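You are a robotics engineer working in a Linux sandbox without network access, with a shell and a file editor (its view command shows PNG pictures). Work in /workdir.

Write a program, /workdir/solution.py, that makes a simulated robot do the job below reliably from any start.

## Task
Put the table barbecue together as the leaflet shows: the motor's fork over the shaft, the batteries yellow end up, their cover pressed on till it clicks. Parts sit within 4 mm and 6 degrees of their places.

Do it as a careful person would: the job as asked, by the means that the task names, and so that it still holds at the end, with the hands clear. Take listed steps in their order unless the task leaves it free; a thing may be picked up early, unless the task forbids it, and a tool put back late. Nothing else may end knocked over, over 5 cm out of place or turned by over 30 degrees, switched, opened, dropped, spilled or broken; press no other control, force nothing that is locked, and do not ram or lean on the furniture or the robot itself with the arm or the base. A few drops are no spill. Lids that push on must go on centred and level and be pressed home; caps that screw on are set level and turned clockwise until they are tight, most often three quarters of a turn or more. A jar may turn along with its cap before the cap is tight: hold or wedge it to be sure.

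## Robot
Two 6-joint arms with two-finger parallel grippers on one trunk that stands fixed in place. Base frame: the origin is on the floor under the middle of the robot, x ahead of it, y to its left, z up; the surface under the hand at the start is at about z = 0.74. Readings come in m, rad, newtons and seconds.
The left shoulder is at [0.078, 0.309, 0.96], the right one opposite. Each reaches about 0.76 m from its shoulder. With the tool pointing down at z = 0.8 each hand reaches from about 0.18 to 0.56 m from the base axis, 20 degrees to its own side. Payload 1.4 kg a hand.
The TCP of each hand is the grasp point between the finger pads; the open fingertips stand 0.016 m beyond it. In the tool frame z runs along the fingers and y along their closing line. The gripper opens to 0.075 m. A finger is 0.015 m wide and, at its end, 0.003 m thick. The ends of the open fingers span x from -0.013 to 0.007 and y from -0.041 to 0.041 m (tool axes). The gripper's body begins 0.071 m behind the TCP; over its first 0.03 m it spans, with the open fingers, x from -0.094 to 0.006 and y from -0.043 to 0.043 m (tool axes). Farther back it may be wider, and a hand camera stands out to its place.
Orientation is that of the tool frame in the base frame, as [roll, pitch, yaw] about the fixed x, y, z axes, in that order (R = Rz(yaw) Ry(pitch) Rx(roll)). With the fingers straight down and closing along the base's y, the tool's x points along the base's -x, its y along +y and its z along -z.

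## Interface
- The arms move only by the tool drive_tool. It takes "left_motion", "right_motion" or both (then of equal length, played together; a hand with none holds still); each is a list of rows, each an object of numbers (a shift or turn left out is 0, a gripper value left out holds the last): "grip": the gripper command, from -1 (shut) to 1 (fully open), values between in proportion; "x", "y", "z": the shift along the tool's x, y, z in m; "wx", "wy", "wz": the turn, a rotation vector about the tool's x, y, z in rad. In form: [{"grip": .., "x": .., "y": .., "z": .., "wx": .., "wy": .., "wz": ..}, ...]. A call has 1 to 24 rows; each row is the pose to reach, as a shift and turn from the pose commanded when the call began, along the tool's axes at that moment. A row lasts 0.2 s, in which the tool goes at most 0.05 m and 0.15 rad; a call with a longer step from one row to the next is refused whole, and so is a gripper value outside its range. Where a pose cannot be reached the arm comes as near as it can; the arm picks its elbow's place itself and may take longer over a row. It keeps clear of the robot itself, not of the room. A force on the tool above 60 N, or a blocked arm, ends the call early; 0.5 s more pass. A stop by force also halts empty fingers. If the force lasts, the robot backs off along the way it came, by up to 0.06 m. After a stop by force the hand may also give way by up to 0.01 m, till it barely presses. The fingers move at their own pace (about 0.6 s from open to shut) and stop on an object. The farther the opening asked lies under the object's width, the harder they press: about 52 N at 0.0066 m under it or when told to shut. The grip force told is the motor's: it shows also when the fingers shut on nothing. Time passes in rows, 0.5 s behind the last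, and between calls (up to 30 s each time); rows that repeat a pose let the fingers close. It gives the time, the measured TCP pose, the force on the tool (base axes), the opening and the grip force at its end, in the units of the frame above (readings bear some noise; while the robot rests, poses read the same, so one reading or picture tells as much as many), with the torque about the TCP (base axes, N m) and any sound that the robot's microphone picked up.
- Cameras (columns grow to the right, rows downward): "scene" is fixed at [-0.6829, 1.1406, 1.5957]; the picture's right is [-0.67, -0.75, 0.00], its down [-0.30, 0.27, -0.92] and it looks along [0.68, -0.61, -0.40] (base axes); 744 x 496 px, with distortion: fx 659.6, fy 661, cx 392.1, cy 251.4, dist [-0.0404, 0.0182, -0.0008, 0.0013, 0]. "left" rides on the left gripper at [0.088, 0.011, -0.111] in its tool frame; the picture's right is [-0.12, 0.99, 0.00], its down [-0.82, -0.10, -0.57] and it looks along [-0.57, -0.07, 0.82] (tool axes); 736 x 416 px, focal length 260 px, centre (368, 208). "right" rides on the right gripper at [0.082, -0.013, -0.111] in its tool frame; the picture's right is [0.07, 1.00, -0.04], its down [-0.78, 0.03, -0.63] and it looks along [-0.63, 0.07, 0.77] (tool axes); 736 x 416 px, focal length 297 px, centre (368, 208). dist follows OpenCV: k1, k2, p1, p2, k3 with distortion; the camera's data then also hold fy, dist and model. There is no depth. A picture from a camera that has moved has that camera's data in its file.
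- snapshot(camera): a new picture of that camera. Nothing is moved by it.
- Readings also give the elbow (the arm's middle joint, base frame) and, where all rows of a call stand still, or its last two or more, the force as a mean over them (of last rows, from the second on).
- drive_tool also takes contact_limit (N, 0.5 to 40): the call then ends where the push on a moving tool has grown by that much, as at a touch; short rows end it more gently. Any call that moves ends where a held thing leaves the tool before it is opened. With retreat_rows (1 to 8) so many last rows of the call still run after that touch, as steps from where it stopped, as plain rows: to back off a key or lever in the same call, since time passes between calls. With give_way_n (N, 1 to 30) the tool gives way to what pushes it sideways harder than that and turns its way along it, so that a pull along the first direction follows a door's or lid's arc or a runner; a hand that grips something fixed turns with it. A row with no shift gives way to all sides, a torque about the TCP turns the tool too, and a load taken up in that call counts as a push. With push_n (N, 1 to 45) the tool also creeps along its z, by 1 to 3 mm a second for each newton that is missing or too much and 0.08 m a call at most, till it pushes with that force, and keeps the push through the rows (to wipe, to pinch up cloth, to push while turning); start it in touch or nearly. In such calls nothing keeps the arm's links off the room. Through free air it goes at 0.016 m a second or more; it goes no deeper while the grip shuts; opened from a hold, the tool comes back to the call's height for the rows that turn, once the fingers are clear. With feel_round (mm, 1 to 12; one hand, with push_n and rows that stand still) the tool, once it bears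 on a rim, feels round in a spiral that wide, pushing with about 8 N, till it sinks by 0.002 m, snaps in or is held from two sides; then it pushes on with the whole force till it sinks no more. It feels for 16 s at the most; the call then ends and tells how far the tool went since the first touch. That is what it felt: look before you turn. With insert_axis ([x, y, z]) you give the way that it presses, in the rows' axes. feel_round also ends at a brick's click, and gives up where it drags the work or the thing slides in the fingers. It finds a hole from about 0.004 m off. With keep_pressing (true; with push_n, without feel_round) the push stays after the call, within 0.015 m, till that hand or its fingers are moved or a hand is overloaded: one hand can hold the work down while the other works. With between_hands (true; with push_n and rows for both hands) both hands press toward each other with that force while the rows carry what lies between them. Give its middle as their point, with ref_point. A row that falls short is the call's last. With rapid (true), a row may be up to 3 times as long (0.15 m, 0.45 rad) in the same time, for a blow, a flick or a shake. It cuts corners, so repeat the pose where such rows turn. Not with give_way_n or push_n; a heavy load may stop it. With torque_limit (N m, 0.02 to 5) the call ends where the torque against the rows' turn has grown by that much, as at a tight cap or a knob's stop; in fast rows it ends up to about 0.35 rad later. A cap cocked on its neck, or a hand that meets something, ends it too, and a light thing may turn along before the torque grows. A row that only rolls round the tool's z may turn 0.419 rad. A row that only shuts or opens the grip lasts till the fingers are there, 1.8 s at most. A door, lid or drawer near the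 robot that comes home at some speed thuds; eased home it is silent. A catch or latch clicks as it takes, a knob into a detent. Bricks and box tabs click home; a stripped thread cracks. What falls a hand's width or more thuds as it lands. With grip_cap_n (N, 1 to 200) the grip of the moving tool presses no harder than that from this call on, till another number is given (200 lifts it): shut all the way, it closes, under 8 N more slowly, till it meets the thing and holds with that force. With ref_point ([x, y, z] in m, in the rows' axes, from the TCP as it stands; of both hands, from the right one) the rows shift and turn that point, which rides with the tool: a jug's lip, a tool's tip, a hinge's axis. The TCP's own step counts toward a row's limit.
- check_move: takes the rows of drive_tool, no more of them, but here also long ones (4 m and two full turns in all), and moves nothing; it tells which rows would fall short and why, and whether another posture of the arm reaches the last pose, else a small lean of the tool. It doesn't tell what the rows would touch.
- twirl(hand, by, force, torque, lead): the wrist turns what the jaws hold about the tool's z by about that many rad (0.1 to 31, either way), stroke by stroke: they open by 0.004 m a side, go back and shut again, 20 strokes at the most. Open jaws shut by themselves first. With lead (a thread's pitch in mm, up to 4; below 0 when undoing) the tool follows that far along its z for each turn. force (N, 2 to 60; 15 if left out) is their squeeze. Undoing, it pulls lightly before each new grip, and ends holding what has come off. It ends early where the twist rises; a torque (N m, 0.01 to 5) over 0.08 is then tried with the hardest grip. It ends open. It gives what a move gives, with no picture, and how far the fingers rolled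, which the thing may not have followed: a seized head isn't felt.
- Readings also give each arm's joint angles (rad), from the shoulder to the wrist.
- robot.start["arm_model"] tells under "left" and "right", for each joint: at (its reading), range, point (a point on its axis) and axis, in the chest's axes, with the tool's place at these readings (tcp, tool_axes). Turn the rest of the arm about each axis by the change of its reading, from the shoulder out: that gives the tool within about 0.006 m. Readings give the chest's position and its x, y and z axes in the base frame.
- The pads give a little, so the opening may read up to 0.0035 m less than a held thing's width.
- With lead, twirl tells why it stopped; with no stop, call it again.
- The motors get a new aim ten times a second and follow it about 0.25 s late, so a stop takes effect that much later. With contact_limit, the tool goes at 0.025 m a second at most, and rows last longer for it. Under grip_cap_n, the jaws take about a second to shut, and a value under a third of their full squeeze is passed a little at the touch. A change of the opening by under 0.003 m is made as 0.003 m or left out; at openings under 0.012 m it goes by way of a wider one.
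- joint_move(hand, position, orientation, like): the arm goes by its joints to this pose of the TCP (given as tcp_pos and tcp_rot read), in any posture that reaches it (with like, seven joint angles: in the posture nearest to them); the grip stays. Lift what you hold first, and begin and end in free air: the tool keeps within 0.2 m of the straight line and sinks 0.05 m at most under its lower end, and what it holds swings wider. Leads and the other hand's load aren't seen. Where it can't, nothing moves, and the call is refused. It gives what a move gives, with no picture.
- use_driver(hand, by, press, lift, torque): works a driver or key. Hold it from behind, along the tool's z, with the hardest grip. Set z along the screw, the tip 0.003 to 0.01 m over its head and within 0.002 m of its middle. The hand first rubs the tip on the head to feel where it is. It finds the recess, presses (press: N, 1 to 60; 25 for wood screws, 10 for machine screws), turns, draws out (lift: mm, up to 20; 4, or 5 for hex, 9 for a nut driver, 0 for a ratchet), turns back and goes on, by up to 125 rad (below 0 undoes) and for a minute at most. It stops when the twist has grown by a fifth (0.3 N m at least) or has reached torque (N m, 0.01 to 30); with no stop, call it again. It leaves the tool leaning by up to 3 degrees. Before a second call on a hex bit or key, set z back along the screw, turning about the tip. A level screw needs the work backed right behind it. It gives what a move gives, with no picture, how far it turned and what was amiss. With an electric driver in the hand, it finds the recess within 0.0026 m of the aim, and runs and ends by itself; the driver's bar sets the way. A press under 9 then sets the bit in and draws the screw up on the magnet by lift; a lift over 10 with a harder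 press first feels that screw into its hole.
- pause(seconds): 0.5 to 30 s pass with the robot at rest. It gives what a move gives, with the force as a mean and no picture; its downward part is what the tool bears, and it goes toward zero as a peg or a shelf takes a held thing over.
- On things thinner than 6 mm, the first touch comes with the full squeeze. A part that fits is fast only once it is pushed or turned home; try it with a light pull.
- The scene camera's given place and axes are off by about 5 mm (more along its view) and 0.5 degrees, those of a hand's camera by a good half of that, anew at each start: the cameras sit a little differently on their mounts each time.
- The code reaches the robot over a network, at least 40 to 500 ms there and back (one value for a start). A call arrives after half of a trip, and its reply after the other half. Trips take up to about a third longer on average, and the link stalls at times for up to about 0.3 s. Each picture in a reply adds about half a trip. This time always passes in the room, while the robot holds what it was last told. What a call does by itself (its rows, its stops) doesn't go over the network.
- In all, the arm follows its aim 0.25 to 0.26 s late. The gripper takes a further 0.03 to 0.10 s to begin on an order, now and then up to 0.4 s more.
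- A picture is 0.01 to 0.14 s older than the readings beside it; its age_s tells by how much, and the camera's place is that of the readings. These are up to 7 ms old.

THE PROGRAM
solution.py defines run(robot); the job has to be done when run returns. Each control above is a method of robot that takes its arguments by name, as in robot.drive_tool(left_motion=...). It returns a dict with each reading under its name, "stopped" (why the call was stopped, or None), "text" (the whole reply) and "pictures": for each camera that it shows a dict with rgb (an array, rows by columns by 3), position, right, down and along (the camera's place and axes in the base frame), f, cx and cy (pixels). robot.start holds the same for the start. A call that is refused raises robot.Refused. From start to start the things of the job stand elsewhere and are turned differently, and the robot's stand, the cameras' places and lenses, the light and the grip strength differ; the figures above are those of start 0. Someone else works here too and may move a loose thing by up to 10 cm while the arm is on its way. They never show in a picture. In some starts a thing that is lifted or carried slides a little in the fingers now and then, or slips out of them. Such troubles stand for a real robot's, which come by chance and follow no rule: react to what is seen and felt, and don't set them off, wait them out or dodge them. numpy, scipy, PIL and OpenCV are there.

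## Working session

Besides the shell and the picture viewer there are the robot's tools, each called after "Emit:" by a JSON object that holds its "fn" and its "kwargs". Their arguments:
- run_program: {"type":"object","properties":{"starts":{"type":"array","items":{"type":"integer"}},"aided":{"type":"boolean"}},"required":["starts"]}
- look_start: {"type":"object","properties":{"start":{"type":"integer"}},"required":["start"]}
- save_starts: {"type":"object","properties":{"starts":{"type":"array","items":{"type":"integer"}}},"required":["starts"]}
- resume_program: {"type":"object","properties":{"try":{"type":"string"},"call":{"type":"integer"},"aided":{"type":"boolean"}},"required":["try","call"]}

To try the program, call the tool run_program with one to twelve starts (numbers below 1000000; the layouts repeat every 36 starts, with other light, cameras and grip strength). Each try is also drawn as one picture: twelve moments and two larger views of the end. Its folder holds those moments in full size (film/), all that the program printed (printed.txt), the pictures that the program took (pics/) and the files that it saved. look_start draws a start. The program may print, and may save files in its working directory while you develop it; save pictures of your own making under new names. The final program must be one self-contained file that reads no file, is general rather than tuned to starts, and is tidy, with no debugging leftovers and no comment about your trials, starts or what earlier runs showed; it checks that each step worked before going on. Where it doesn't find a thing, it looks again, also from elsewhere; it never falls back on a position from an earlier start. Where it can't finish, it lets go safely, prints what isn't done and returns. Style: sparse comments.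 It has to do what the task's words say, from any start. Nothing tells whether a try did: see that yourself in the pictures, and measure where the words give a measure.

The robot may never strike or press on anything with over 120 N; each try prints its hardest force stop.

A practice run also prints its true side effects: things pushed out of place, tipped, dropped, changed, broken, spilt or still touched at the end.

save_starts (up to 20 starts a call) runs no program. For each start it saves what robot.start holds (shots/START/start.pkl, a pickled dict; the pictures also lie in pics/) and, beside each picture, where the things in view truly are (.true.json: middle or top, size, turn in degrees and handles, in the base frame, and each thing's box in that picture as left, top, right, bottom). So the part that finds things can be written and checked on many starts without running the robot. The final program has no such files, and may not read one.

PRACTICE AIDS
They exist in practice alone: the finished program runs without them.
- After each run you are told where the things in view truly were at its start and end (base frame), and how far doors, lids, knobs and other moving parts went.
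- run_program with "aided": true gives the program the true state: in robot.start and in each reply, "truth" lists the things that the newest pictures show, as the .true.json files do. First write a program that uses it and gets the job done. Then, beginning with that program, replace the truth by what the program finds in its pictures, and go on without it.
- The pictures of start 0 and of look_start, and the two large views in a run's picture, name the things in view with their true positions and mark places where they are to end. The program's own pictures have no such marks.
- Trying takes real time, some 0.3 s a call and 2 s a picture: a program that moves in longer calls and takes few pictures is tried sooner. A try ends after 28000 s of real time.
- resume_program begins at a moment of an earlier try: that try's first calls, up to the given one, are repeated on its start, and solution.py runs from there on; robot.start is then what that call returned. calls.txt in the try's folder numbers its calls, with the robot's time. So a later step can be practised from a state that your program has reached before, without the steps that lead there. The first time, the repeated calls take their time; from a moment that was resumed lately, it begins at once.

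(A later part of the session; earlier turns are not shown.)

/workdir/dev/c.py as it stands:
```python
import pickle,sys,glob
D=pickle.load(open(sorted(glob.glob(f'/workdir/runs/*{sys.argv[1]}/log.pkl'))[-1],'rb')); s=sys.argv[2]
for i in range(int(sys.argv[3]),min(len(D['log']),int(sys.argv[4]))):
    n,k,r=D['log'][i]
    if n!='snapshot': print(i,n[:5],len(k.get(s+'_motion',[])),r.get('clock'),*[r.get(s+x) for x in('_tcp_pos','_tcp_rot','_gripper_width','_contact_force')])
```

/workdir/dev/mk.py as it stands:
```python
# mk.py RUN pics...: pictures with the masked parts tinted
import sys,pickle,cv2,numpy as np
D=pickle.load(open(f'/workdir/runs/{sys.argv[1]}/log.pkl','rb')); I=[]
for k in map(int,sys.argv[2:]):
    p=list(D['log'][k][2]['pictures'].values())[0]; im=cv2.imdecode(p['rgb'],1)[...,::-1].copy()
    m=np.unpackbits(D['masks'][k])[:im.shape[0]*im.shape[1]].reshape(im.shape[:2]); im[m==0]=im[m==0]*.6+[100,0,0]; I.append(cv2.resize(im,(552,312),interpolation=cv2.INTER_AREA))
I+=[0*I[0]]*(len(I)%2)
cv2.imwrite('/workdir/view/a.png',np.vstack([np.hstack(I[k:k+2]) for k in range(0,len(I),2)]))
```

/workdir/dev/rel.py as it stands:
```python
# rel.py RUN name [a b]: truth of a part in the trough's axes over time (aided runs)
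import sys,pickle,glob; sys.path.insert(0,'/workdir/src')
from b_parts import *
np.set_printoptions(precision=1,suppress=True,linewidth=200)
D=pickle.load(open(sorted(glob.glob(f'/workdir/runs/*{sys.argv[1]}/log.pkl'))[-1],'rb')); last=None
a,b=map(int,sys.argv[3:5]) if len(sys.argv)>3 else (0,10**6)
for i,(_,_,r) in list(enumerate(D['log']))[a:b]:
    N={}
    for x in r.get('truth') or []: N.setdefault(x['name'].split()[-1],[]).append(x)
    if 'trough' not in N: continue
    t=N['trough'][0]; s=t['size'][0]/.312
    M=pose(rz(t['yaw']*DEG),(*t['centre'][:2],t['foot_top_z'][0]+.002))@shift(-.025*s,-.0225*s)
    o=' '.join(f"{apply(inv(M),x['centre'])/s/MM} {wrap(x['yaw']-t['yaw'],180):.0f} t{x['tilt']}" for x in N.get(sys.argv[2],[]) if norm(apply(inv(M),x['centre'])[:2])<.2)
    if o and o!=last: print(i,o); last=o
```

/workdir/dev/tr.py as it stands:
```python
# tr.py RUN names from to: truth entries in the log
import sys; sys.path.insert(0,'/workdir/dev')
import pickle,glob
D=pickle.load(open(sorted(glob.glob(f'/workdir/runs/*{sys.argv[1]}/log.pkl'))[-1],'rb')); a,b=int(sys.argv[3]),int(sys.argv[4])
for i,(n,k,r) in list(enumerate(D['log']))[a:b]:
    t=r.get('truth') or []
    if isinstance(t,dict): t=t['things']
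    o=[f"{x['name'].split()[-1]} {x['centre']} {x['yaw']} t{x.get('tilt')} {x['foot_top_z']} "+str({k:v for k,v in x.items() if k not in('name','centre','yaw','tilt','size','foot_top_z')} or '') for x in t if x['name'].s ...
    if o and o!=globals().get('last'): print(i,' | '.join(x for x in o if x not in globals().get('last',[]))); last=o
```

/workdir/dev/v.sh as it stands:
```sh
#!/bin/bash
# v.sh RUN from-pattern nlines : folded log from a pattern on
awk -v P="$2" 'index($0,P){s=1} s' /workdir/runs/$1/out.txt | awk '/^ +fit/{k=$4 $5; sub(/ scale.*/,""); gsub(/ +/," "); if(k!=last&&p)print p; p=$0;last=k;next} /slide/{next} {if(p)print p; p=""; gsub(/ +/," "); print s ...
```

```bash
cd /workdir && cat runs/034_start160/printed.txt | cut -c1-900; grep -n "NOTE" runs/034_start160/out.txt | head -40 | tr '\n' ';'; python dev/tr.py 034_start160 rest 100 260 | cut -c1-200 | head -40
```

```text
grate:r6@40 c drag:l14/15>-126 grate:r14@10 [grate LOST #115] found[ 1  1 47  0  0 -1] grate:l4@20 rest:r37@20 slid13 slid2 x x slid-8 x x x x x x x x slid-4 x x x x x x [spit rest does not go into its seat #312] back x x x x x x x x x x x x x x x x [spit rest does not go into its seat #404] back x x x x x x x x x x x x x x x x [spit rest does not go into its seat #495] [right arm was stopped #497] [right arm was stopped #498] [right arm was stopped #499] [right arm was stopped #500] [right arm was stopped #501] slid1 [right arm was stopped #505] [right arm was stopped #509] [right arm was stopped #513] [right arm was stopped #514] Not done: spit rest, spit rest, worm shaft, motor, battery, battery, battery cover, spit, spit, spit, spit, spit, spit, cog guard, the cover's click. 1942s
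1003:NOTE grate:r6@40 36;1194:NOTE c 71;1250:NOTE drag:l14/15>-126 80;1287:NOTE grate:r14@10 105;1300:NOTE [the grate is not where it should be #115] 115;1303:NOTE found[ 1  1 47  0  0 -1] 124;1338:NOTE grate:l4@20 132;1545:NOTE rest:r37@20 173;1615:NOTE slid13 186;1658:NOTE slid2 190;1712:NOTE x 201;1722:NOTE x 211;1783:NOTE slid-8 213;1792:NOTE x 219;1800:NOTE x 227;1869:NOTE x 235;1877:NOTE x 243;1925:NOTE x 251;1932:NOTE x 258;1980:NOTE x 266;1987:NOTE x 273;2048:NOTE slid-4 275;2056:NOTE x 280;2062:NOTE x 286;2108:NOTE x 292;2114:NOTE x 298;2161:NOTE x 305;2167:NOTE x 311;2168:NOTE [the spit rest does not go into its seat #312] 312;2170:NOTE back 312;2258:NOTE x 321;2263:NOTE x 326;2309:NOTE x 332;2314:NOTE x 337;2381:NOTE x 343;2386:NOTE x 348;2432:NOTE x 354;2437:NOTE x 359;2504:NOTE x 365;2509:NOTE x 370;100 rest [0.399, -0.3, 0.776] -16.0 t3 [0.745, 0.808]  | rest [0.41, -0.259, 0.776] -16.0 t3 [0.745, 0.808] 
184 rest [0.395, -0.3, 0.782] -16.0 t3 [0.75, 0.814] 
186 rest [0.397, -0.3, 0.797] -16.0 t3 [0.765, 0.829] 
187 rest [0.464, -0.041, 0.9] 65.0 t1 [0.866, 0.934] 
188 rest [0.464, -0.041, 0.891] 65.0 t1 [0.857, 0.925] 
190 rest [0.466, -0.039, 0.888] 65.0 t1 [0.853, 0.922] 
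192 rest [0.465, -0.039, 0.879] 65.0 t2 [0.844, 0.914] 
193 rest [0.465, -0.038, 0.875] 65.0 t2 [0.84, 0.91] 
194 rest [0.466, -0.038, 0.872] 65.0 t2 [0.837, 0.907] 
195 rest [0.466, -0.038, 0.867] 65.0 t2 [0.833, 0.902] 
196 rest [0.465, -0.039, 0.862] 65.0 t2 [0.827, 0.897] 
197 rest [0.465, -0.038, 0.86] 65.0 t2 [0.825, 0.895] 
198 rest [0.465, -0.038, 0.857] 65.0 t2 [0.822, 0.892] 
199 rest [0.465, -0.038, 0.855] 65.0 t0 [0.823, 0.886] 
200 rest [0.465, -0.038, 0.854] 65.0 t0 [0.823, 0.886] 
201 rest [0.467, -0.037, 0.886] 65.0 t0 [0.854, 0.918] 
202 rest [0.466, -0.037, 0.881] 65.0 t0 [0.849, 0.913] 
203 rest [0.467, -0.037, 0.877] 65.0 t0 [0.845, 0.909] 
204 rest [0.465, -0.038, 0.871] 65.0 t1 [0.838, 0.903] 
205 rest [0.465, -0.038, 0.868] 65.0 t1 [0.835, 0.9] 
206 rest [0.465, -0.038, 0.863] 65.0 t1 [0.83, 0.896] 
207 rest [0.465, -0.038, 0.86] 65.0 t1 [0.828, 0.892] 
208 rest [0.465, -0.039, 0.855] 65.0 t1 [0.823, 0.887] 
209 rest [0.466, -0.039, 0.855] 65.0 t1 [0.823, 0.886] 
210 rest [0.466, -0.039, 0.854] 65.0 t1 [0.823, 0.886] 
211 rest [0.468, -0.037, 0.886] 65.0 t1 [0.854, 0.918] 
213 rest [0.465, -0.039, 0.871] 65.0 t1 [0.839, 0.903] 
214 rest [0.465, -0.039, 0.867] 65.0 t1 [0.835, 0.9] 
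215 rest [0.465, -0.039, 0.864] 65.0 t1 [0.831, 0.896] 
216 rest [0.465, -0.039, 0.86] 65.0 t1 [0.827, 0.892] 
217 rest [0.466, -0.039, 0.855] 65.0 t1 [0.823, 0.888] 
218 rest [0.466, -0.039, 0.855] 65.0 t1 [0.823, 0.886] 
219 rest [0.467, -0.038, 0.876] 65.0 t1 [0.844, 0.908] 
220 rest [0.466, -0.038, 0.873] 65.0 t1 [0.841, 0.905] 
221 rest [0.466, -0.038, 0.868] 65.0 t1 [0.837, 0.9] 
222 rest [0.466, -0.038, 0.863] 65.0 t1 [0.831, 0.894] 
223 rest [0.466, -0.038, 0.859] 65.0 t1 [0.827, 0.891] 
224 rest [0.466, -0.038, 0.856] 65.0 t1 [0.824, 0.888] 
225 rest [0.466, -0.038, 0.855] 65.0 t1 [0.823, 0.886] 
227 rest [0.466, -0.038, 0.875] 65.0 t1 [0.843, 0.907] 
```

```bash
cd /workdir && cat src/d_arm.py
```

```text
from b_parts import *  # build: drop
from c_view import *  # build: drop


# ---------------------------------------------------------------- what is known, and how well

class Belief:
    """One Kalman filter over the kit's size, the arms' faults and all poses."""

    def __init__(self):
        self.spread, self.members = np.zeros((0, 0)), []
        self.scale = 1.0
        self.span = self.join(self, [0.025])

    def join(self, member, deviations):
        first = len(self.spread)
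        self.spread = block_diag(self.spread, np.diag(np.square(deviations)))
        self.members.append(member)
        return slice(first, len(self.spread))

    def correct(self, change):
        self.scale *= 1 + change[0]

    def fade(self, span, share, deviations):
        """Keeps a share of what is known about some states and adds new doubt."""
        self.spread[span] *= share
        self.spread[:, span] *= share
        self.spread[span, span] += np.diag(np.square(deviations))

    def update(self, slope, noise, information, pull):
        shared = self.spread @ slope.T
        gain = shared @ inv(np.eye(6) + information @ (slope @ shared + noise))
        self.spread -= gain @ information @ shared.T
        self.spread = (self.spread + self.spread.T) / 2
        change = gain @ pull
        for member in self.members:
            member.correct(change[member.span])


class Frame:
    """An estimated pose, fixed to a parent frame or to the room."""

    def __init__(self, belief, parent, local, deviations):
        self.belief, self.parent, self.local = belief, parent, local
        self.span = belief.join(self, deviations)

    @property
    def at(self):
        return self.local if self.parent is None else self.parent.at @ self.local

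    def correct(self, change):
        self.local = nudged(self.local, change)

    def slope(self):
        """How the pose in the room follows from the filter's states."""
        slope, axes = np.zeros((6, len(self.belief.spread))), np.eye(3)
        if self.parent is not None:
            axes = self.parent.at[:3, :3]
            slope = lever(axes @ self.local[:3, 3]) @ self.parent.slope()
        slope[:, self.span] += both(axes)
        return slope

    def attach(self, parent, at, deviations):
        self.parent, self.local = parent, inv(parent.at) @ at
        self.belief.fade(self.span, 0, deviations)

    def loosen(self, deviations):
        self.belief.fade(self.span, 1, deviations)


class Thing(Frame):
    def __init__(self, kind, parent, local, deviations):
        super().__init__(parent.belief, parent, local, deviations)
        self.kind, self.fallen, self.pulls, self.tried, self.origins = kind, False, 0, [], []

    @property
    def body(self):
        """The shape, and the map from its nominal axes into the room."""
        return self.kind.shape, self.at @ pose(np.eye(3) * self.belief.scale)

    def rides_on(self, frame):
        return (frame in (self, self.parent)
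                or isinstance(self.parent, Thing) and self.parent.rides_on(frame))


# ---------------------------------------------------------------- the arms

LIMITS = np.array([[-2.5, -1.535, -1.33, -3.106, -1.535, -2.059],
                   [2.5, 2.059, 1.483, -0.035, 1.535, 2.059]])
INNER_LIMITS = LIMITS + [[0.05, 0.05, 0.2, 0.05, 0.05, 0.03], [-0.03] * 6]
SHOULDER, UPPER_ARM = np.array([0.02, 0, 0]), np.array([0, 0, 0.264])
FOREARM, WRIST = np.array([0.245, 0, 0.06]), np.array([0, 0, -0.074])
HAND = np.array([0.044, 0, 0.1663])
WIDEST = 0.075
PAD = 0.0075  # from the TCP to the middle of the pads' ends

# Joint offsets and gains, sag, the foot's shift and tilt, the tool's, and a rest that drifts.
DRIFT = sigmas(0.7, 0.7, 0.8, 0.15, 0.15, 0.15)
FAULTS = np.r_[0.02, 0.015, 0.02, 0.03, 0.03, 0.03, [0.005] * 6, 0.002, 0.003, 0.012, 0.012,
               0.007, 0.007, 0.004, 0.01, 0.01, 0.001, 0.001, 0.001, 0.005, 0.005, DRIFT]


def finger_sections():
    """Rings of corners along a finger, with its pad at y = 0."""
    rings = []
    for z, thick in ((15, 2.6), (-14.5, 6.3), (-52.6, 19.4), (-66, 19.4)):
        near, far = 6.3 + 0.067 * (15 - z), -7.3 - 0.667 * (15 - z)
        rings.append([(near, 0, z), (near, thick, z), (far, thick, z), (far, 0, z)])
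    return np.array(rings)


def gripper_shape(width):
    body = box(-94, 8, -56, 56, -100, -63).corners
    solids = [Solid(body[:4], body[4:], np.zeros((0, 2, 4)))]
    for side in SIDES:
        rings = (finger_sections() + [0, width / MM / 2, 0]) * [1, side, 1]
        tip = [(rings[0, 0], rings[0, 3]), (rings[0, 0], rings[0, 1])]
        for k, (a, b) in enumerate(zip(rings, rings[1:])):
            edges = ([(a[1], b[1]), (a[3], b[3])] + tip)[:4 - 2 * k]
            solids.append(Solid(a, b, with_radius(np.reshape(edges, (-1, 2, 3)))))
    return Shape(solids, step=1.5)


def finger_balls():
    rings, balls = finger_sections()[::-1], []
    for z in (14, 8, 2, -5, -13, -22, -32, -43, -55):
        near, far, thick = (np.interp(z, rings[:, 0, 2], values)
                            for values in (rings[:, 0, 0], rings[:, 2, 0], rings[:, 1, 1]))
        count = round((near - far) / (thick + 3))
        balls += [(x, thick / 2, z, thick / 2)
                  for x in np.linspace(far + thick / 2, near - thick / 2, max(count, 3))]
    return np.array(balls + [(-68, 9, -58, 10), (-86, 9, -64, 10)]) * MM


FINGER_BALLS = finger_balls()
HAND_BALLS = MM * np.array(
    [(x, y, -79, 18) for x in (-8, -32, -56, -80) for y in (-30, 0, 30)]
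    + [(-44, 0, z, 35) for z in (-115, -155, -195)] + [(-85, 0, -112, 22)]
    + [(x, 0, -121, 9) for x in (5, 28, 50, 72)])


def camera_pose(picture):
    u, _, v = np.linalg.svd(np.c_[picture["right"], picture["down"], picture["along"]])
    return pose(u @ v, picture["position"])


class Arm:
    """One arm. `reading` and `command` are in the robot's own terms, `at` is the true pose."""

    def __init__(self, robot, belief, side):
        self.robot, self.belief, self.side = robot, belief, side
        self.foot = np.array([0.06, 0.3 if side == "left" else -0.3, 0.96])
        self.faults = np.zeros(len(FAULTS))
        self.span = belief.join(self, FAULTS)
        self.angles, self.droop, self.miss = np.zeros((3, 6))
        self.held, self.held_width, self.clicked = None, 0, False
        self.note(robot.start)
        self.command = self.aim = self.reading
        self.in_step, self.finger_views = False, 0
        picture = robot.start["pictures"].get(side) or robot.snapshot(camera=side)["pictures"][side]
        self.mount = inv(self.reading) @ camera_pose(picture)
        self.camera = Frame(belief, self, self.mount, sigmas(3, 3, 3.5, 0.3, 0.3, 0.3))

    # kinematics

    def joints_for(self, readings):
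        """Joint angles for tool poses, and how much room is left to the nearest limit."""
        wrist = readings[..., :3, 3] - readings[..., :3, :3] @ HAND - self.foot
        swing = np.arctan2(wrist[..., 1], wrist[..., 0])
        m = rz(-swing) @ readings[..., :3, :3] @ DOWN
        tip = np.arctan2(m[..., 0, 2], m[..., 2, 2])
        out = np.hypot(wrist[..., 0], wrist[..., 1]) - SHOULDER[0] - WRIST[2] * np.sin(tip)
        up = wrist[..., 2] - WRIST[2] * np.cos(tip)
        a, b, span = norm(UPPER_ARM), norm(FOREARM), np.hypot(out, up)
        bend = np.arccos(np.clip((span ** 2 - a * a - b * b) / (2 * a * b), -1, 1))
        lean = np.arctan2(out, up) - np.arctan2(b * np.sin(bend), a + b * np.cos(bend))
        elbow = bend - np.arctan2(FOREARM[0], FOREARM[2])
        angles = np.stack([swing, lean, elbow, tip - lean - elbow,
                           -np.arcsin(m[..., 1, 2].clip(-1, 1)),
                           np.arctan2(m[..., 1, 0], m[..., 1, 1])], -1)
        spare = np.minimum(angles - LIMITS[0], LIMITS[1] - angles).min(-1)
        return angles, np.minimum(spare, 7 * (a + b - span))

    def links(self, angles):
        """The places of shoulder, elbow and both wrist joints, the joints' axes and the tool."""
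        swing, tips = rz(angles[..., 0]), np.cumsum(angles[..., 1:4], -1)
        frames = [swing] + [swing @ ry(tips[..., k]) for k in range(3)]
        steps = [m @ link for m, link in zip(frames, (SHOULDER, UPPER_ARM, FOREARM, WRIST))]
        places = self.foot + np.cumsum(np.stack(steps, -2), -2)
        tool = frames[3] @ rx(angles[..., 4]) @ rz(angles[..., 5]) @ DOWN
        axes = np.stack([swing[..., 2]] + [swing[..., 1]] * 3 + [frames[3][..., 0], -tool[..., 2]], -2)
        return places, axes, pose(tool, places[..., 3, :] + tool @ HAND)

    def sensitivity(self, angles):
        """The twist of the tool for one unit of each fault."""
        places, axes, tool = self.links(angles)
        foot = np.broadcast_to(self.foot, places[..., :1, :].shape)
        pivots = np.concatenate([foot, places, places[..., 3:, :]], -2)
        tcp, own = tool[..., None, :3, 3], tool[..., :3, :3].mT
        room = np.broadcast_to(np.eye(3), own.shape)

        def turning(axis, pivot):
            return np.concatenate([np.cross(axis, tcp - pivot), axis], -1)

        def sliding(axis):
            return np.concatenate([axis, 0 * axis], -1)

        masses = np.concatenate([(places[..., :2, :] + places[..., 1:3, :]) / 2, places[..., 3:, :],
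                                 apply(tool, [[-0.044, 0, -0.11]])], -2)
        weights = np.triu(np.tile([11.8, 8.8, 7.8, 6.9], (4, 1)))
        moments = weights @ masses - weights.sum(1)[:, None] * places
        torques = (np.cross(UP, moments) * axes[..., 1:5, :]).sum(-1, keepdims=True)
        joints = turning(axes, pivots)
        return np.concatenate([joints, joints * angles[..., None], joints[..., 1:5, :] * torques,
                               sliding(room), turning(room[..., :2, :], foot),
                               sliding(own), turning(own[..., :2, :], tcp),
                               sliding(room), turning(room, tcp)], -2).mT

    def reading_for(self, tools):
        readings = tools
        for _ in range(3):
            readings = nudged(tools, -self.sensitivity(self.joints_for(readings)[0]) @ self.faults)
        return readings

    def solve(self, tools):
        return self.joints_for(self.reading_for(tools))

    def hand_balls(self, width):
        """Balls that fill the hand, as rows of x, y, z and a radius in the tool's axes."""
        finger = FINGER_BALLS + [0, width / 2, 0, 0]
        camera = [[*apply(self.mount, [x, 0, -0.012]), 0.0135] for x in (-0.014, 0, 0.014)]
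        return np.r_[finger, finger * [1, -1, 1, 1], HAND_BALLS, camera]

    def balls(self, angles, width):
        """Centres and radii of the balls of hand and forearm, and the true tool pose."""
        places, axes, tool = self.links(angles)
        tool, hand = nudged(tool, self.sensitivity(angles) @ self.faults), self.hand_balls(width)
        shares = np.linspace(0, 1, 6)[:, None]
        forearm = places[..., 1:2, :] * (1 - shares) + places[..., 2:3, :] * shares
        drive = places[..., 3:, :] + 0.07 * axes[..., 4:5, :]
        return (np.concatenate([apply(tool, hand[:, :3]), drive, forearm], -2),
                np.r_[hand[:, 3], [0.045] * 7], tool)

    # as a member of the filter

    @property
    def at(self):
        return nudged(self.reading, self.effects @ self.faults)

    def correct(self, change):
        self.faults = self.faults + change

    def slope(self):
        slope = np.zeros((6, len(self.belief.spread)))
        slope[:, self.span] = self.effects
        return slope

    def stand_at(self, reading):
        angles = self.joints_for(reading)[0]
        kept = np.exp(-norm(angles - self.angles) / 0.8)
        self.belief.fade(slice(self.span.stop - 6, self.span.stop), kept,
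                         DRIFT * np.sqrt(1 - kept ** 2))
        self.faults[-6:] *= kept
        self.reading, self.angles, self.effects = reading, angles, self.sensitivity(angles)

    # motion

    def note(self, reply):
        self.reply = reply
        axes = Rotation.from_euler("xyz", reply[f"{self.side}_tcp_rot"]).as_matrix()
        self.stand_at(pose(axes, reply[f"{self.side}_tcp_pos"]))
        self.width = reply[f"{self.side}_gripper_width"]
        self.force = np.array(reply[f"{self.side}_contact_force"])  # dev
        self.clicked |= any(sound in str(reply.get("heard")) for sound in ("snap", "click"))

    def hold(self, thing):
        self.held, self.held_width, self.clicked = thing, self.width, False

    def drive(self, readings, opening=None):
        """Runs through poses, one a row."""
        for first in range(0, len(readings), 24):
            goals = np.asarray(readings[first:first + 24])
            rows = [dict(zip(("x", "y", "z", "wx", "wy", "wz"), row))
                    for row in twist_between(np.eye(4), inv(self.command) @ goals).tolist()]
            if opening is not None:
                rows[0]["grip"] = float(np.clip(2 * opening / WIDEST - 1, -1, 1))
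            self.note(self.robot.drive_tool(**{f"{self.side}_motion": rows}))
            self.command = goals[-1]
            stopped = self.reply["stopped"] or "out of reach" in self.reply["text"]
            if stopped:
                self.command, self.in_step = self.reading, False
            if self.held and self.width < 0.4 * self.held_width:
                raise Lost(self.held)
            if stopped:
                raise Trouble(f"the {self.side} arm was stopped")

    def move(self, tool, step=0.012):
        """Goes straight to a true pose, and notes by how much it has missed it."""
        self.aim, wanted = tool, self.reading_for(tool)
        way = twist_between(self.command, nudged(wanted, -self.droop))
        count = int(max(norm(way[:3]) / step, norm(way[3:]) / 0.08)) + 1
        shares = np.r_[np.arange(1, count), count - 0.25, count] / count
        self.drive(nudged(self.command, shares[:, None] * way))
        self.miss = twist_between(wanted, self.reading)

    def trim(self):
        """Lets later moves make up for the last miss, as far as it is more than mere scatter."""
        size = norm(self.miss[:3])
        self.droop = self.droop + self.miss * (0.3 + 0.55 * size ** 2 / (size ** 2 + 0.0015 ** 2))
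        self.miss = np.zeros(6)

    def follow(self, path, pace):
        """Goes along a path of joint angles, starting and ending gently."""
        path, self.droop = np.r_[[self.joints_for(self.command)[0]], path[1:]], np.zeros(6)
        tools = self.links(path)[2]
        steps = twist_between(tools[:-1], tools[1:])
        rows = np.maximum(norm(steps[:, :3], axis=1) / 0.05, norm(steps[:, 3:], axis=1) / 0.15)
        done = np.r_[0, np.cumsum(rows + 1e-6)]
        count = int(done[-1] / pace) + 4
        speeds = np.minimum(np.minimum(np.arange(count) + 1, count - np.arange(count)) / 3, 1)
        wanted = np.cumsum(speeds) / speeds.sum() * done[-1]
        angles = np.stack([np.interp(wanted, done, joint) for joint in path.T], -1)
        self.drive(self.links(angles)[2])
        self.miss = twist_between(self.command, self.reading)

    def fall_in_step(self):
        """After a stop the commanded pose is not known exactly; a joint move sets it anew."""
        try:
            self.note(self.robot.joint_move(
                hand=self.side, position=self.command[:3, 3].tolist(),
                orientation=Rotation.from_matrix(self.command[:3, :3]).as_euler("xyz").tolist(),
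                like=self.reply[f"{self.side}_joint angles"]))
            self.in_step = True
        except self.robot.Refused:
            self.command = self.reading
        self.miss = twist_between(self.command, self.reading)

    def push(self, force):
        self.note(self.robot.drive_tool(**{f"{self.side}_motion": [{}] * 8}, push_n=force))
        self.command, self.in_step = self.reading, False

    def jaws(self, opening):
        self.drive([self.command] * 2, opening)
```

```bash
cd /workdir && W=150 dev/v.sh 034_start160 "NOTE rest:r37" 60; python dev/rel.py 034_start160 rest 186 240 | head -30; python dev/mk.py 034_start160 183 185 189 191
```

```text
NOTE rest:r37@20 173
 fit 1421 pic 177 rack of the rests 0.71/650 d [ 0.7 0.7 -0.4 -0.1 -0. -0.1]
 fit 1423 pic 177 spit rest 0.59/970 d [-0.9 -0.6 -0.2 -1.6 0.4 0.2]
 fit 1425 pic 180 rack of the rests 0.77/547 d [ 0.8 0.1 -0.2 -0. -0. 0. ]
 fit 1427 pic 180 spit rest 0.64/1096 d [ 0.9 2.1 -0.5 -1.6 0.6 -0.1]
 width 0.0031 miss [-0.18 0.11 0.54 0.09 -0.24 -0.11]
 offset [ 1.05 -0.17 0.44 -0.08 -0. -0.09]
 fit 1428 pic 183 spit rest 0.75/655 d [-0.1 -0. -0.1 -0.2 -0.2 -0. ]
 fit 1485 pic 185 spit rest 0.45/689 d [-0.1 -0.5 0.2 0.4 0.3 -0. ]
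NOTE slid13 186
 fit 1487 pic 185 spit rest 0.60/672 d [ 2.3 -1.9 -0.3 0.1 0.3 0.2]
STATE 186
 fit 1489 pic 189 trough 0.73/1297 d [ 0.2 -0.8 0.6 0. 0. -0. ]
 fit 1525 pic 189 spit rest 0.41/670 d [ 0.7 0.7 -0.6 0.2 0.4 0.1]
NOTE slid2 190
 fit 1527 pic 189 spit rest 0.58/685 d [-1.3 -2.1 0.6 1.1 0.3 0. ]
 over [-0. -0.] [-0.51 -1.01 39.75 -0.06 0.26 0.12] miss [-0.74 0.72 0.97 0.26 -0.06 0.11] [-2.5 -2.7 -0.9]
 fit 1529 pic 191 trough 0.74/1298 d [-1.2 0.9 -0.3 -0. 0. 0.2]
 fit 1567 pic 191 spit rest 0.62/684 d [-0.7 -0.3 0.7 0.3 1.1 -0.1]
 over [-0. -0.] [ 0.33 -0.67 32.5 -0.29 -0.28 -0. ] miss [-0.48 0.08 -1.28 -0.13 0.39 -0. ] [ 5.5 3.7 -0.3]
 over [-0. -0.] [ 0.42 -0.83 28.2 -0.04 -0.13 0.02] miss [-0.87 0.06 -1.57 -0.1 0.1 0.02] [5.9 2.9 0. ]
 down 25 [-0.21 0.25 0.34 -0.09 0.15 0.16] [ 0. 0.1 -1.9]
 down 21 [-0.1 -0.07 -0.26 -0.11 0.1 0.03] [ 4.9 2.3 -0.6]
 down 17 [-0.9 -0.1 -1.66 -0.18 0.24 0.06] [-3.4 -2.3 -3.1]
 down 13 [-0.49 -0.03 0.24 -0.11 0.1 0.03] [ 0.5 0.3 -1.5]
 down 9 [-0.59 0.04 1.03 -0.11 0.1 0.14] [2.1 1. 2.5]
 down 5 [-1.18 -0.59 2.43 -0.2 0.19 0.04] [ 0. -0.8 2.2]
 down 0 [-1.27 -0.93 6.17 -0.11 0.11 0.03] [ 2.8 1.2 10.3]
NOTE x 201
 over [-0. 0.4] [ 0.01 0.52 34.37 0.06 -0.13 -0.01] miss [ 0.11 0.03 0.63 -0.14 0. -0.01] [ 4. 3. -0.3]
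 over [-0. 0.4] [-0.61 -0.19 30.06 0.06 -0.13 0.11] miss [-0.27 0.91 0.33 -0.14 0. 0.11] [ 0.5 -0.5 -0.6]
 down 25 [-1.01 -0.09 -0.78 -0.37 0.24 0.05] [2.3 1.9 0.4]
 down 21 [-0.9 -0.62 -0.08 -0.37 0.25 0.05] [ 1.9 0.2 -0.4]
 down 17 [-0.7 -0.15 -0.68 -0.37 0.25 0.05] [ 1.9 0.3 -0.9]
 down 13 [-1.19 -0.38 0.41 -0.37 0.25 0.05] [2. 0.6 0.3]
 down 9 [-0.98 -0.81 -0.39 -0.38 0.2 0.03] [2.3 0.7 0.3]
 down 5 [-1.28 -0.84 2.3 -0.37 0.25 0.05] [ 2.4 -0.6 3.3]
 down 0 [-1.27 -1.07 5.94 -0.23 -0.08 -0.04] [ 3.1 1.6 11.7]
NOTE x 211
 fit 1569 pic 212 trough 0.78/1469 d [-0.3 0.3 -0.1 -0. -0. -0. ]
 fit 1626 pic 212 spit rest 0.67/696 d [-0.7 -1.1 -0. -0.5 0.9 -0.1]
NOTE slid-8 213
 fit 1628 pic 212 spit rest 0.69/687 d [-1.2 -2.2 2.2 -0.6 1.1 -0.1]
 over [0.4 0.8] [ 3.05 -0.01 32.94 -0.23 -0.94 -0.06] miss [-1.53 -1.67 -0.86 -0.77 0.61 -0.05] [ 1.6 0.5 -1.1]
 over [0.4 0.8] [ 3.14 -0.06 29.33 -0.17 -0.59 -0.09] miss [-1.73 -1.88 -0.47 -0.47 0.41 -0.09] [-2.9 -1.7 -2.3]
 down 25 [-1.18 -2.46 0.42 -0.58 0.44 -0.2 ] [-3.3 -3.4 -1.2]
 down 21 [-1.37 -2.08 0.41 -0.5 0.3 -0.12] [ 0.1 -0.7 -0.8]
 down 17 [-1.77 -1.71 0.2 -0.52 0.25 -0.03] [3.5 1.1 1.9]
 down 13 [-1.76 -1.34 2.89 -0.31 -0.04 -0.1 ] [5.7 3.5 6.1]
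NOTE x 219
 over [0.4 0.8] [ 2.12 -0.19 34.52 0.08 -0.38 -0.07] miss [-1.58 -0.95 0.74 -0.38 0.1 -0.06] [-0.2 -1.2 -0.4]
 over [0.4 0.8] [ 2.49 0.79 29.91 0.06 -0.27 -0.18] miss [-0.86 -1.77 0.13 -0.28 0.06 -0.18] [-1.6 -1.1 -0.3]
 down 25 [-1.41 -0.74 -0.48 -0.39 0.1 -0.06] [ 1. 0.8 -0.6]
 down 21 [-0.8 -1.37 -0.09 -0.28 0.07 -0.18] [ 0.6 -1.1 -0.4]
 down 17 [-0.99 -1.5 0.6 -0.28 0.07 -0.18] [-0.2 -0.8 -0.5]
 down 13 [-1.49 -1.03 2.59 -0.2 -0.07 -0.1 ] [4.7 2.6 8.6]
 down 9 [-1.38 -1.56 5.78 -0.12 -0.21 -0.2 ] [0.8 0.3 9.7]
NOTE x 227
 fit 1630 pic 228 trough 0.76/1329 d [-0.3 1.4 0.3 0.2 0. 0.1]
 fit 1689 pic 228 spit rest 0.75/695 d [-0.5 -0.7 1.2 0.6 0.1 0. ]
187 [  1.6  75.1 161.6] 0 t1
188 [  1.6  75.1 152.5] 0 t1
190 [ -1.1  76.1 149.4] 0 t1
192 [ -0.7  75.1 140.3] 0 t2
193 [ -1.6  74.7 136.3] 0 t2
194 [ -2.   75.6 133.3] 0 t2
195 [ -2.   75.6 128.2] 0 t2
196 [ -0.7  75.1 123.2] 0 t2
197 [ -1.6  74.7 121.2] 0 t2
198 [ -1.2  73.8 118.1] 0 t2
199 [ -1.2  73.8 116.1] 0 t0
200 [ -1.2  73.8 115.1] 0 t0
201 [ -2.9  75.2 147.4] 0 t0
202 [ -2.5  74.3 142.4] 0 t0
203 [ -2.9  75.2 138.3] 0 t0
204 [ -1.2  73.8 132.3] 0 t1
205 [ -1.2  73.8 129.2] 0 t1
206 [ -1.2  73.8 124.2] 0 t1
207 [ -1.2  73.8 121.2] 0 t1
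208 [ -0.2  74.2 116.1] 0 t1
209 [ -0.7  75.1 116.1] 0 t1
210 [ -0.7  75.1 115.1] 0 t1
211 [ -3.3  76.1 147.4] 0 t1
213 [ -0.2  74.2 132.3] 0 t1
214 [ -0.2  74.2 128.2] 0 t1
215 [ -0.2  74.2 125.2] 0 t1
216 [ -0.2  74.2 121.2] 0 t1
217 [ -0.7  75.1 116.1] 0 t1
219 [ -2.   75.6 137.3] 0 t1
220 [ -1.6  74.7 134.3] 0 t1
```

View /workdir/view/a.png

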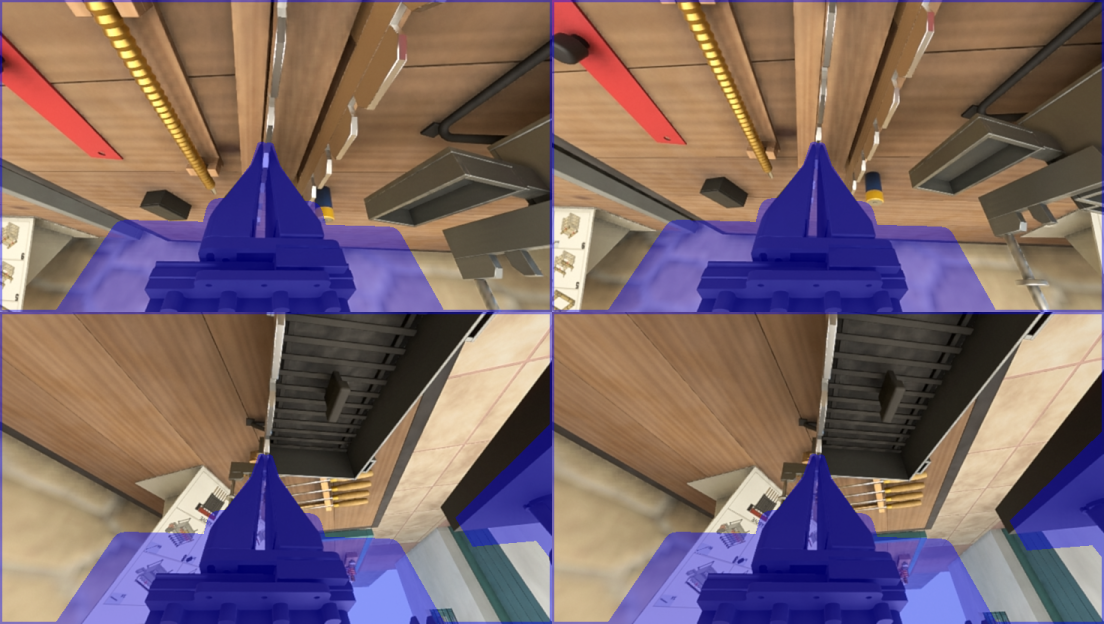

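```bash
cd /workdir && python dev/rel.py 034_start159 rest | tail -2; python dev/c.py 034_start160 right 181 203; python dev/rel.py 034_start160 rest 218 315 | awk '{print}' | tr -s ' ' | tr '\n' ';' | cut -c1-2600
```

```text
491 [ -0.6  75.1 115. ] 0 t1 [ -0.5 -76.4 115. ] 0 t0
493 [ -0.6  75.1 115. ] 0 t0 [ -0.5 -76.4 115. ] 0 t0
181 drive 5 434.6 [0.3955, -0.2987, 0.7962] [-3.035, 0.332, 3.019] 0.0309 [-1.2, -0.4, 0.7]
182 drive 2 436.1 [0.3965, -0.2989, 0.7965] [-3.032, 0.328, 3.02] 0.0031 [-1.8, -1.2, 0.5]
184 drive 5 438.5 [0.3948, -0.299, 0.8244] [-3.032, 0.32, 3.019] 0.0025 [0.4, -0.5, -3.0]
186 drive 5 441.5 [0.3969, -0.2982, 0.8398] [-3.032, 0.319, 3.023] 0.0025 [-0.7, 0.4, -3.1]
187 drive 24 447.3 [0.4722, -0.0389, 0.9452] [-3.112, 0.328, -1.883] 0.0025 [7.1, 3.9, -0.7]
188 drive 1 448.5 [0.4729, -0.0394, 0.9362] [-3.112, 0.328, -1.885] 0.0025 [7.1, 5.2, 1.3]
190 drive 3 451.1 [0.4734, -0.0354, 0.9322] [-3.109, 0.319, -1.88] 0.0025 [-2.5, -2.7, -0.9]
192 drive 3 453.7 [0.4729, -0.0347, 0.9242] [-3.098, 0.312, -1.875] 0.0025 [5.5, 3.7, -0.3]
193 drive 2 455.0 [0.4725, -0.0347, 0.9199] [-3.093, 0.314, -1.873] 0.0025 [5.9, 2.9, 0.0]
194 drive 3 456.4 [0.4731, -0.0345, 0.9168] [-3.094, 0.314, -1.871] 0.0025 [0.0, 0.1, -1.9]
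195 drive 3 457.9 [0.4732, -0.0348, 0.9122] [-3.093, 0.314, -1.873] 0.0025 [4.9, 2.3, -0.6]
196 drive 3 459.3 [0.4724, -0.0348, 0.9068] [-3.095, 0.312, -1.873] 0.0025 [-3.4, -2.3, -3.1]
197 drive 3 460.7 [0.4728, -0.0347, 0.9047] [-3.093, 0.314, -1.873] 0.0025 [0.5, 0.3, -1.5]
198 drive 3 462.2 [0.4727, -0.0346, 0.9015] [-3.093, 0.314, -1.871] 0.0025 [2.1, 1.0, 2.5]
199 drive 3 463.6 [0.4721, -0.0352, 0.8989] [-3.094, 0.312, -1.873] 0.0025 [0.0, -0.8, 2.2]
200 drive 3 465.1 [0.472, -0.0355, 0.8979] [-3.093, 0.314, -1.873] 0.0025 [2.8, 1.2, 10.3]
201 drive 6 467.2 [0.4741, -0.0342, 0.9307] [-3.089, 0.317, -1.871] 0.0025 [-2.3, -2.7, -2.0]
202 drive 3 468.7 [0.4739, -0.0349, 0.926] [-3.091, 0.314, -1.873] 0.0025 [4.0, 3.0, -0.3]
218 [ -0.7 75.1 116.1] 0 t1;219 [ -2. 75.6 137.3] 0 t1;220 [ -1.6 74.7 134.3] 0 t1;221 [ -1.6 74.7 129.2] 0 t1;222 [ -1.6 74.7 124.2] 0 t1;223 [ -1.6 74.7 120.2] 0 t1;224 [ -1.6 74.7 117.1] 0 t1;225 [ -1.6 74.7 116.1] 0 t1;227 [ -1.6 74.7 136.3] 0 t1;229 [ -1.6 74.7 133.3] 0 t1;230 [ -1.6 74.7 130.3] 0 t1;231 [ -0.7 75.1 122.2] 0 t2;232 [ -0.7 75.1 119.1] 0 t2;233 [ -2. 75.6 116.1] 0 t1;234 [ -1.6 74.7 116.1] 0 t1;235 [ -2. 75.6 137.3] 0 t1;236 [ -1.6 74.7 134.3] 0 t1;237 [ -1.6 74.7 128.2] 0 t1;238 [ -1.6 74.7 123.2] 0 t1;239 [ -1.6 74.7 119.1] 0 t1;240 [ -1.6 74.7 116.1] 0 t1;243 [ -1.6 74.7 135.3] 0 t1;245 [ -2. 75.6 130.3] 0 t1;246 [ -2. 75.6 129.2] 0 t1;247 [ -2. 75.6 124.2] 0 t1;248 [ -2. 75.6 120.2] 0 t1;249 [ -2. 75.6 117.1] 0 t1;250 [ -0.7 75.2 115.1] 0 t1;251 [ -2. 75.7 138.3] 0 t1;252 [ -0.7 75.2 133.3] 0 t1;253 [ -1.2 73.8 127.2] 0 t1;254 [ -1.2 73.8 123.2] 0 t1;255 [ -1.2 73.8 118.1] 0 t2;256 [ -1.2 73.8 116.1] 0 t2;257 [ -1.6 74.8 116.1] 0 t2;258 [ -0.7 75.2 135.3] 0 t2;260 [ -0.7 75.2 133.3] 0 t2;261 [ -0.7 75.2 131.3] 0 t2;262 [ -0.7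 75.2 124.2] 0 t2;263 [ -0.7 75.2 120.2] 0 t2;264 [ -0.7 75.2 116.1] 0 t2;266 [ -2. 75.7 138.3] 0 t2;267 [ -0.7 75.2 133.3] 0 t2;268 [ -0.7 75.2 130.3] 0 t2;269 [ -0.7 75.2 124.2] 0 t2;270 [ -0.7 75.2 120.2] 0 t2;271 [ -0.7 75.2 116.1] 0 t2;273 [ -2. 75.7 136.3] 0 t1;275 [ -1.2 73.8 129.2] 0 t2;276 [ -1.2 73.8 121.2] 0 t2;277 [ -1.2 73.8 117.1] 0 t2;278 [ -1.6 74.8 116.1] 0 t2;280 [ -1.2 73.8 131.3] 0 t2;281 [ -1.6 74.8 128.2] 0 t2;282 [ -0.7 75.2 122.2] 0 t2;283 [ -0.7 75.2 116.1] 0 t2;286 [ -1.6 74.8 131.3] 0 t2;288 [ -1.6 74.8 126.2] 0 t2;289 [ -2.5 74.4 124.2] 0 t3;290 [ -2.1 73.4 119.1] 0 t3;291 [ -2.5 74.4 118.1] 0 t3;292 [ -2.5 74.4 131.3] 0 t3;293 [ -2.1 73.4 129.2] 0 t3;294 [ -2.1 73.4 125.2] 0 t3;295 [ -1.2 73.8 119.1] 0 t3;296 [ -0.7 75.2 117.1] 0 t2;297 [ -0.7 75.2 116.1] 0 t2;298 [ -0.7 75.2 132.3] 0 t2;300 [ -0.7 75.2 127.2] 0 t2;301 [ -2. 75.8 124.2] 0 t2;302 [ -0.7 75.2 117.1] 0 t2;304 [ -1.2 73.9 116.1] 0 t1;305 [ -1.6 74.8 133.3] 0 t1;306 [ -1.6 74.8 128.2] 0 t2;307 [ -0.3 74.3 121.2] 0 t2;308 [ -0.3 74.3 117.1] 0 t2;309 [ -0.3 74.3 116.1] 0 t2;311 [ -1.2 73.9 130.3] 0 t2;
```

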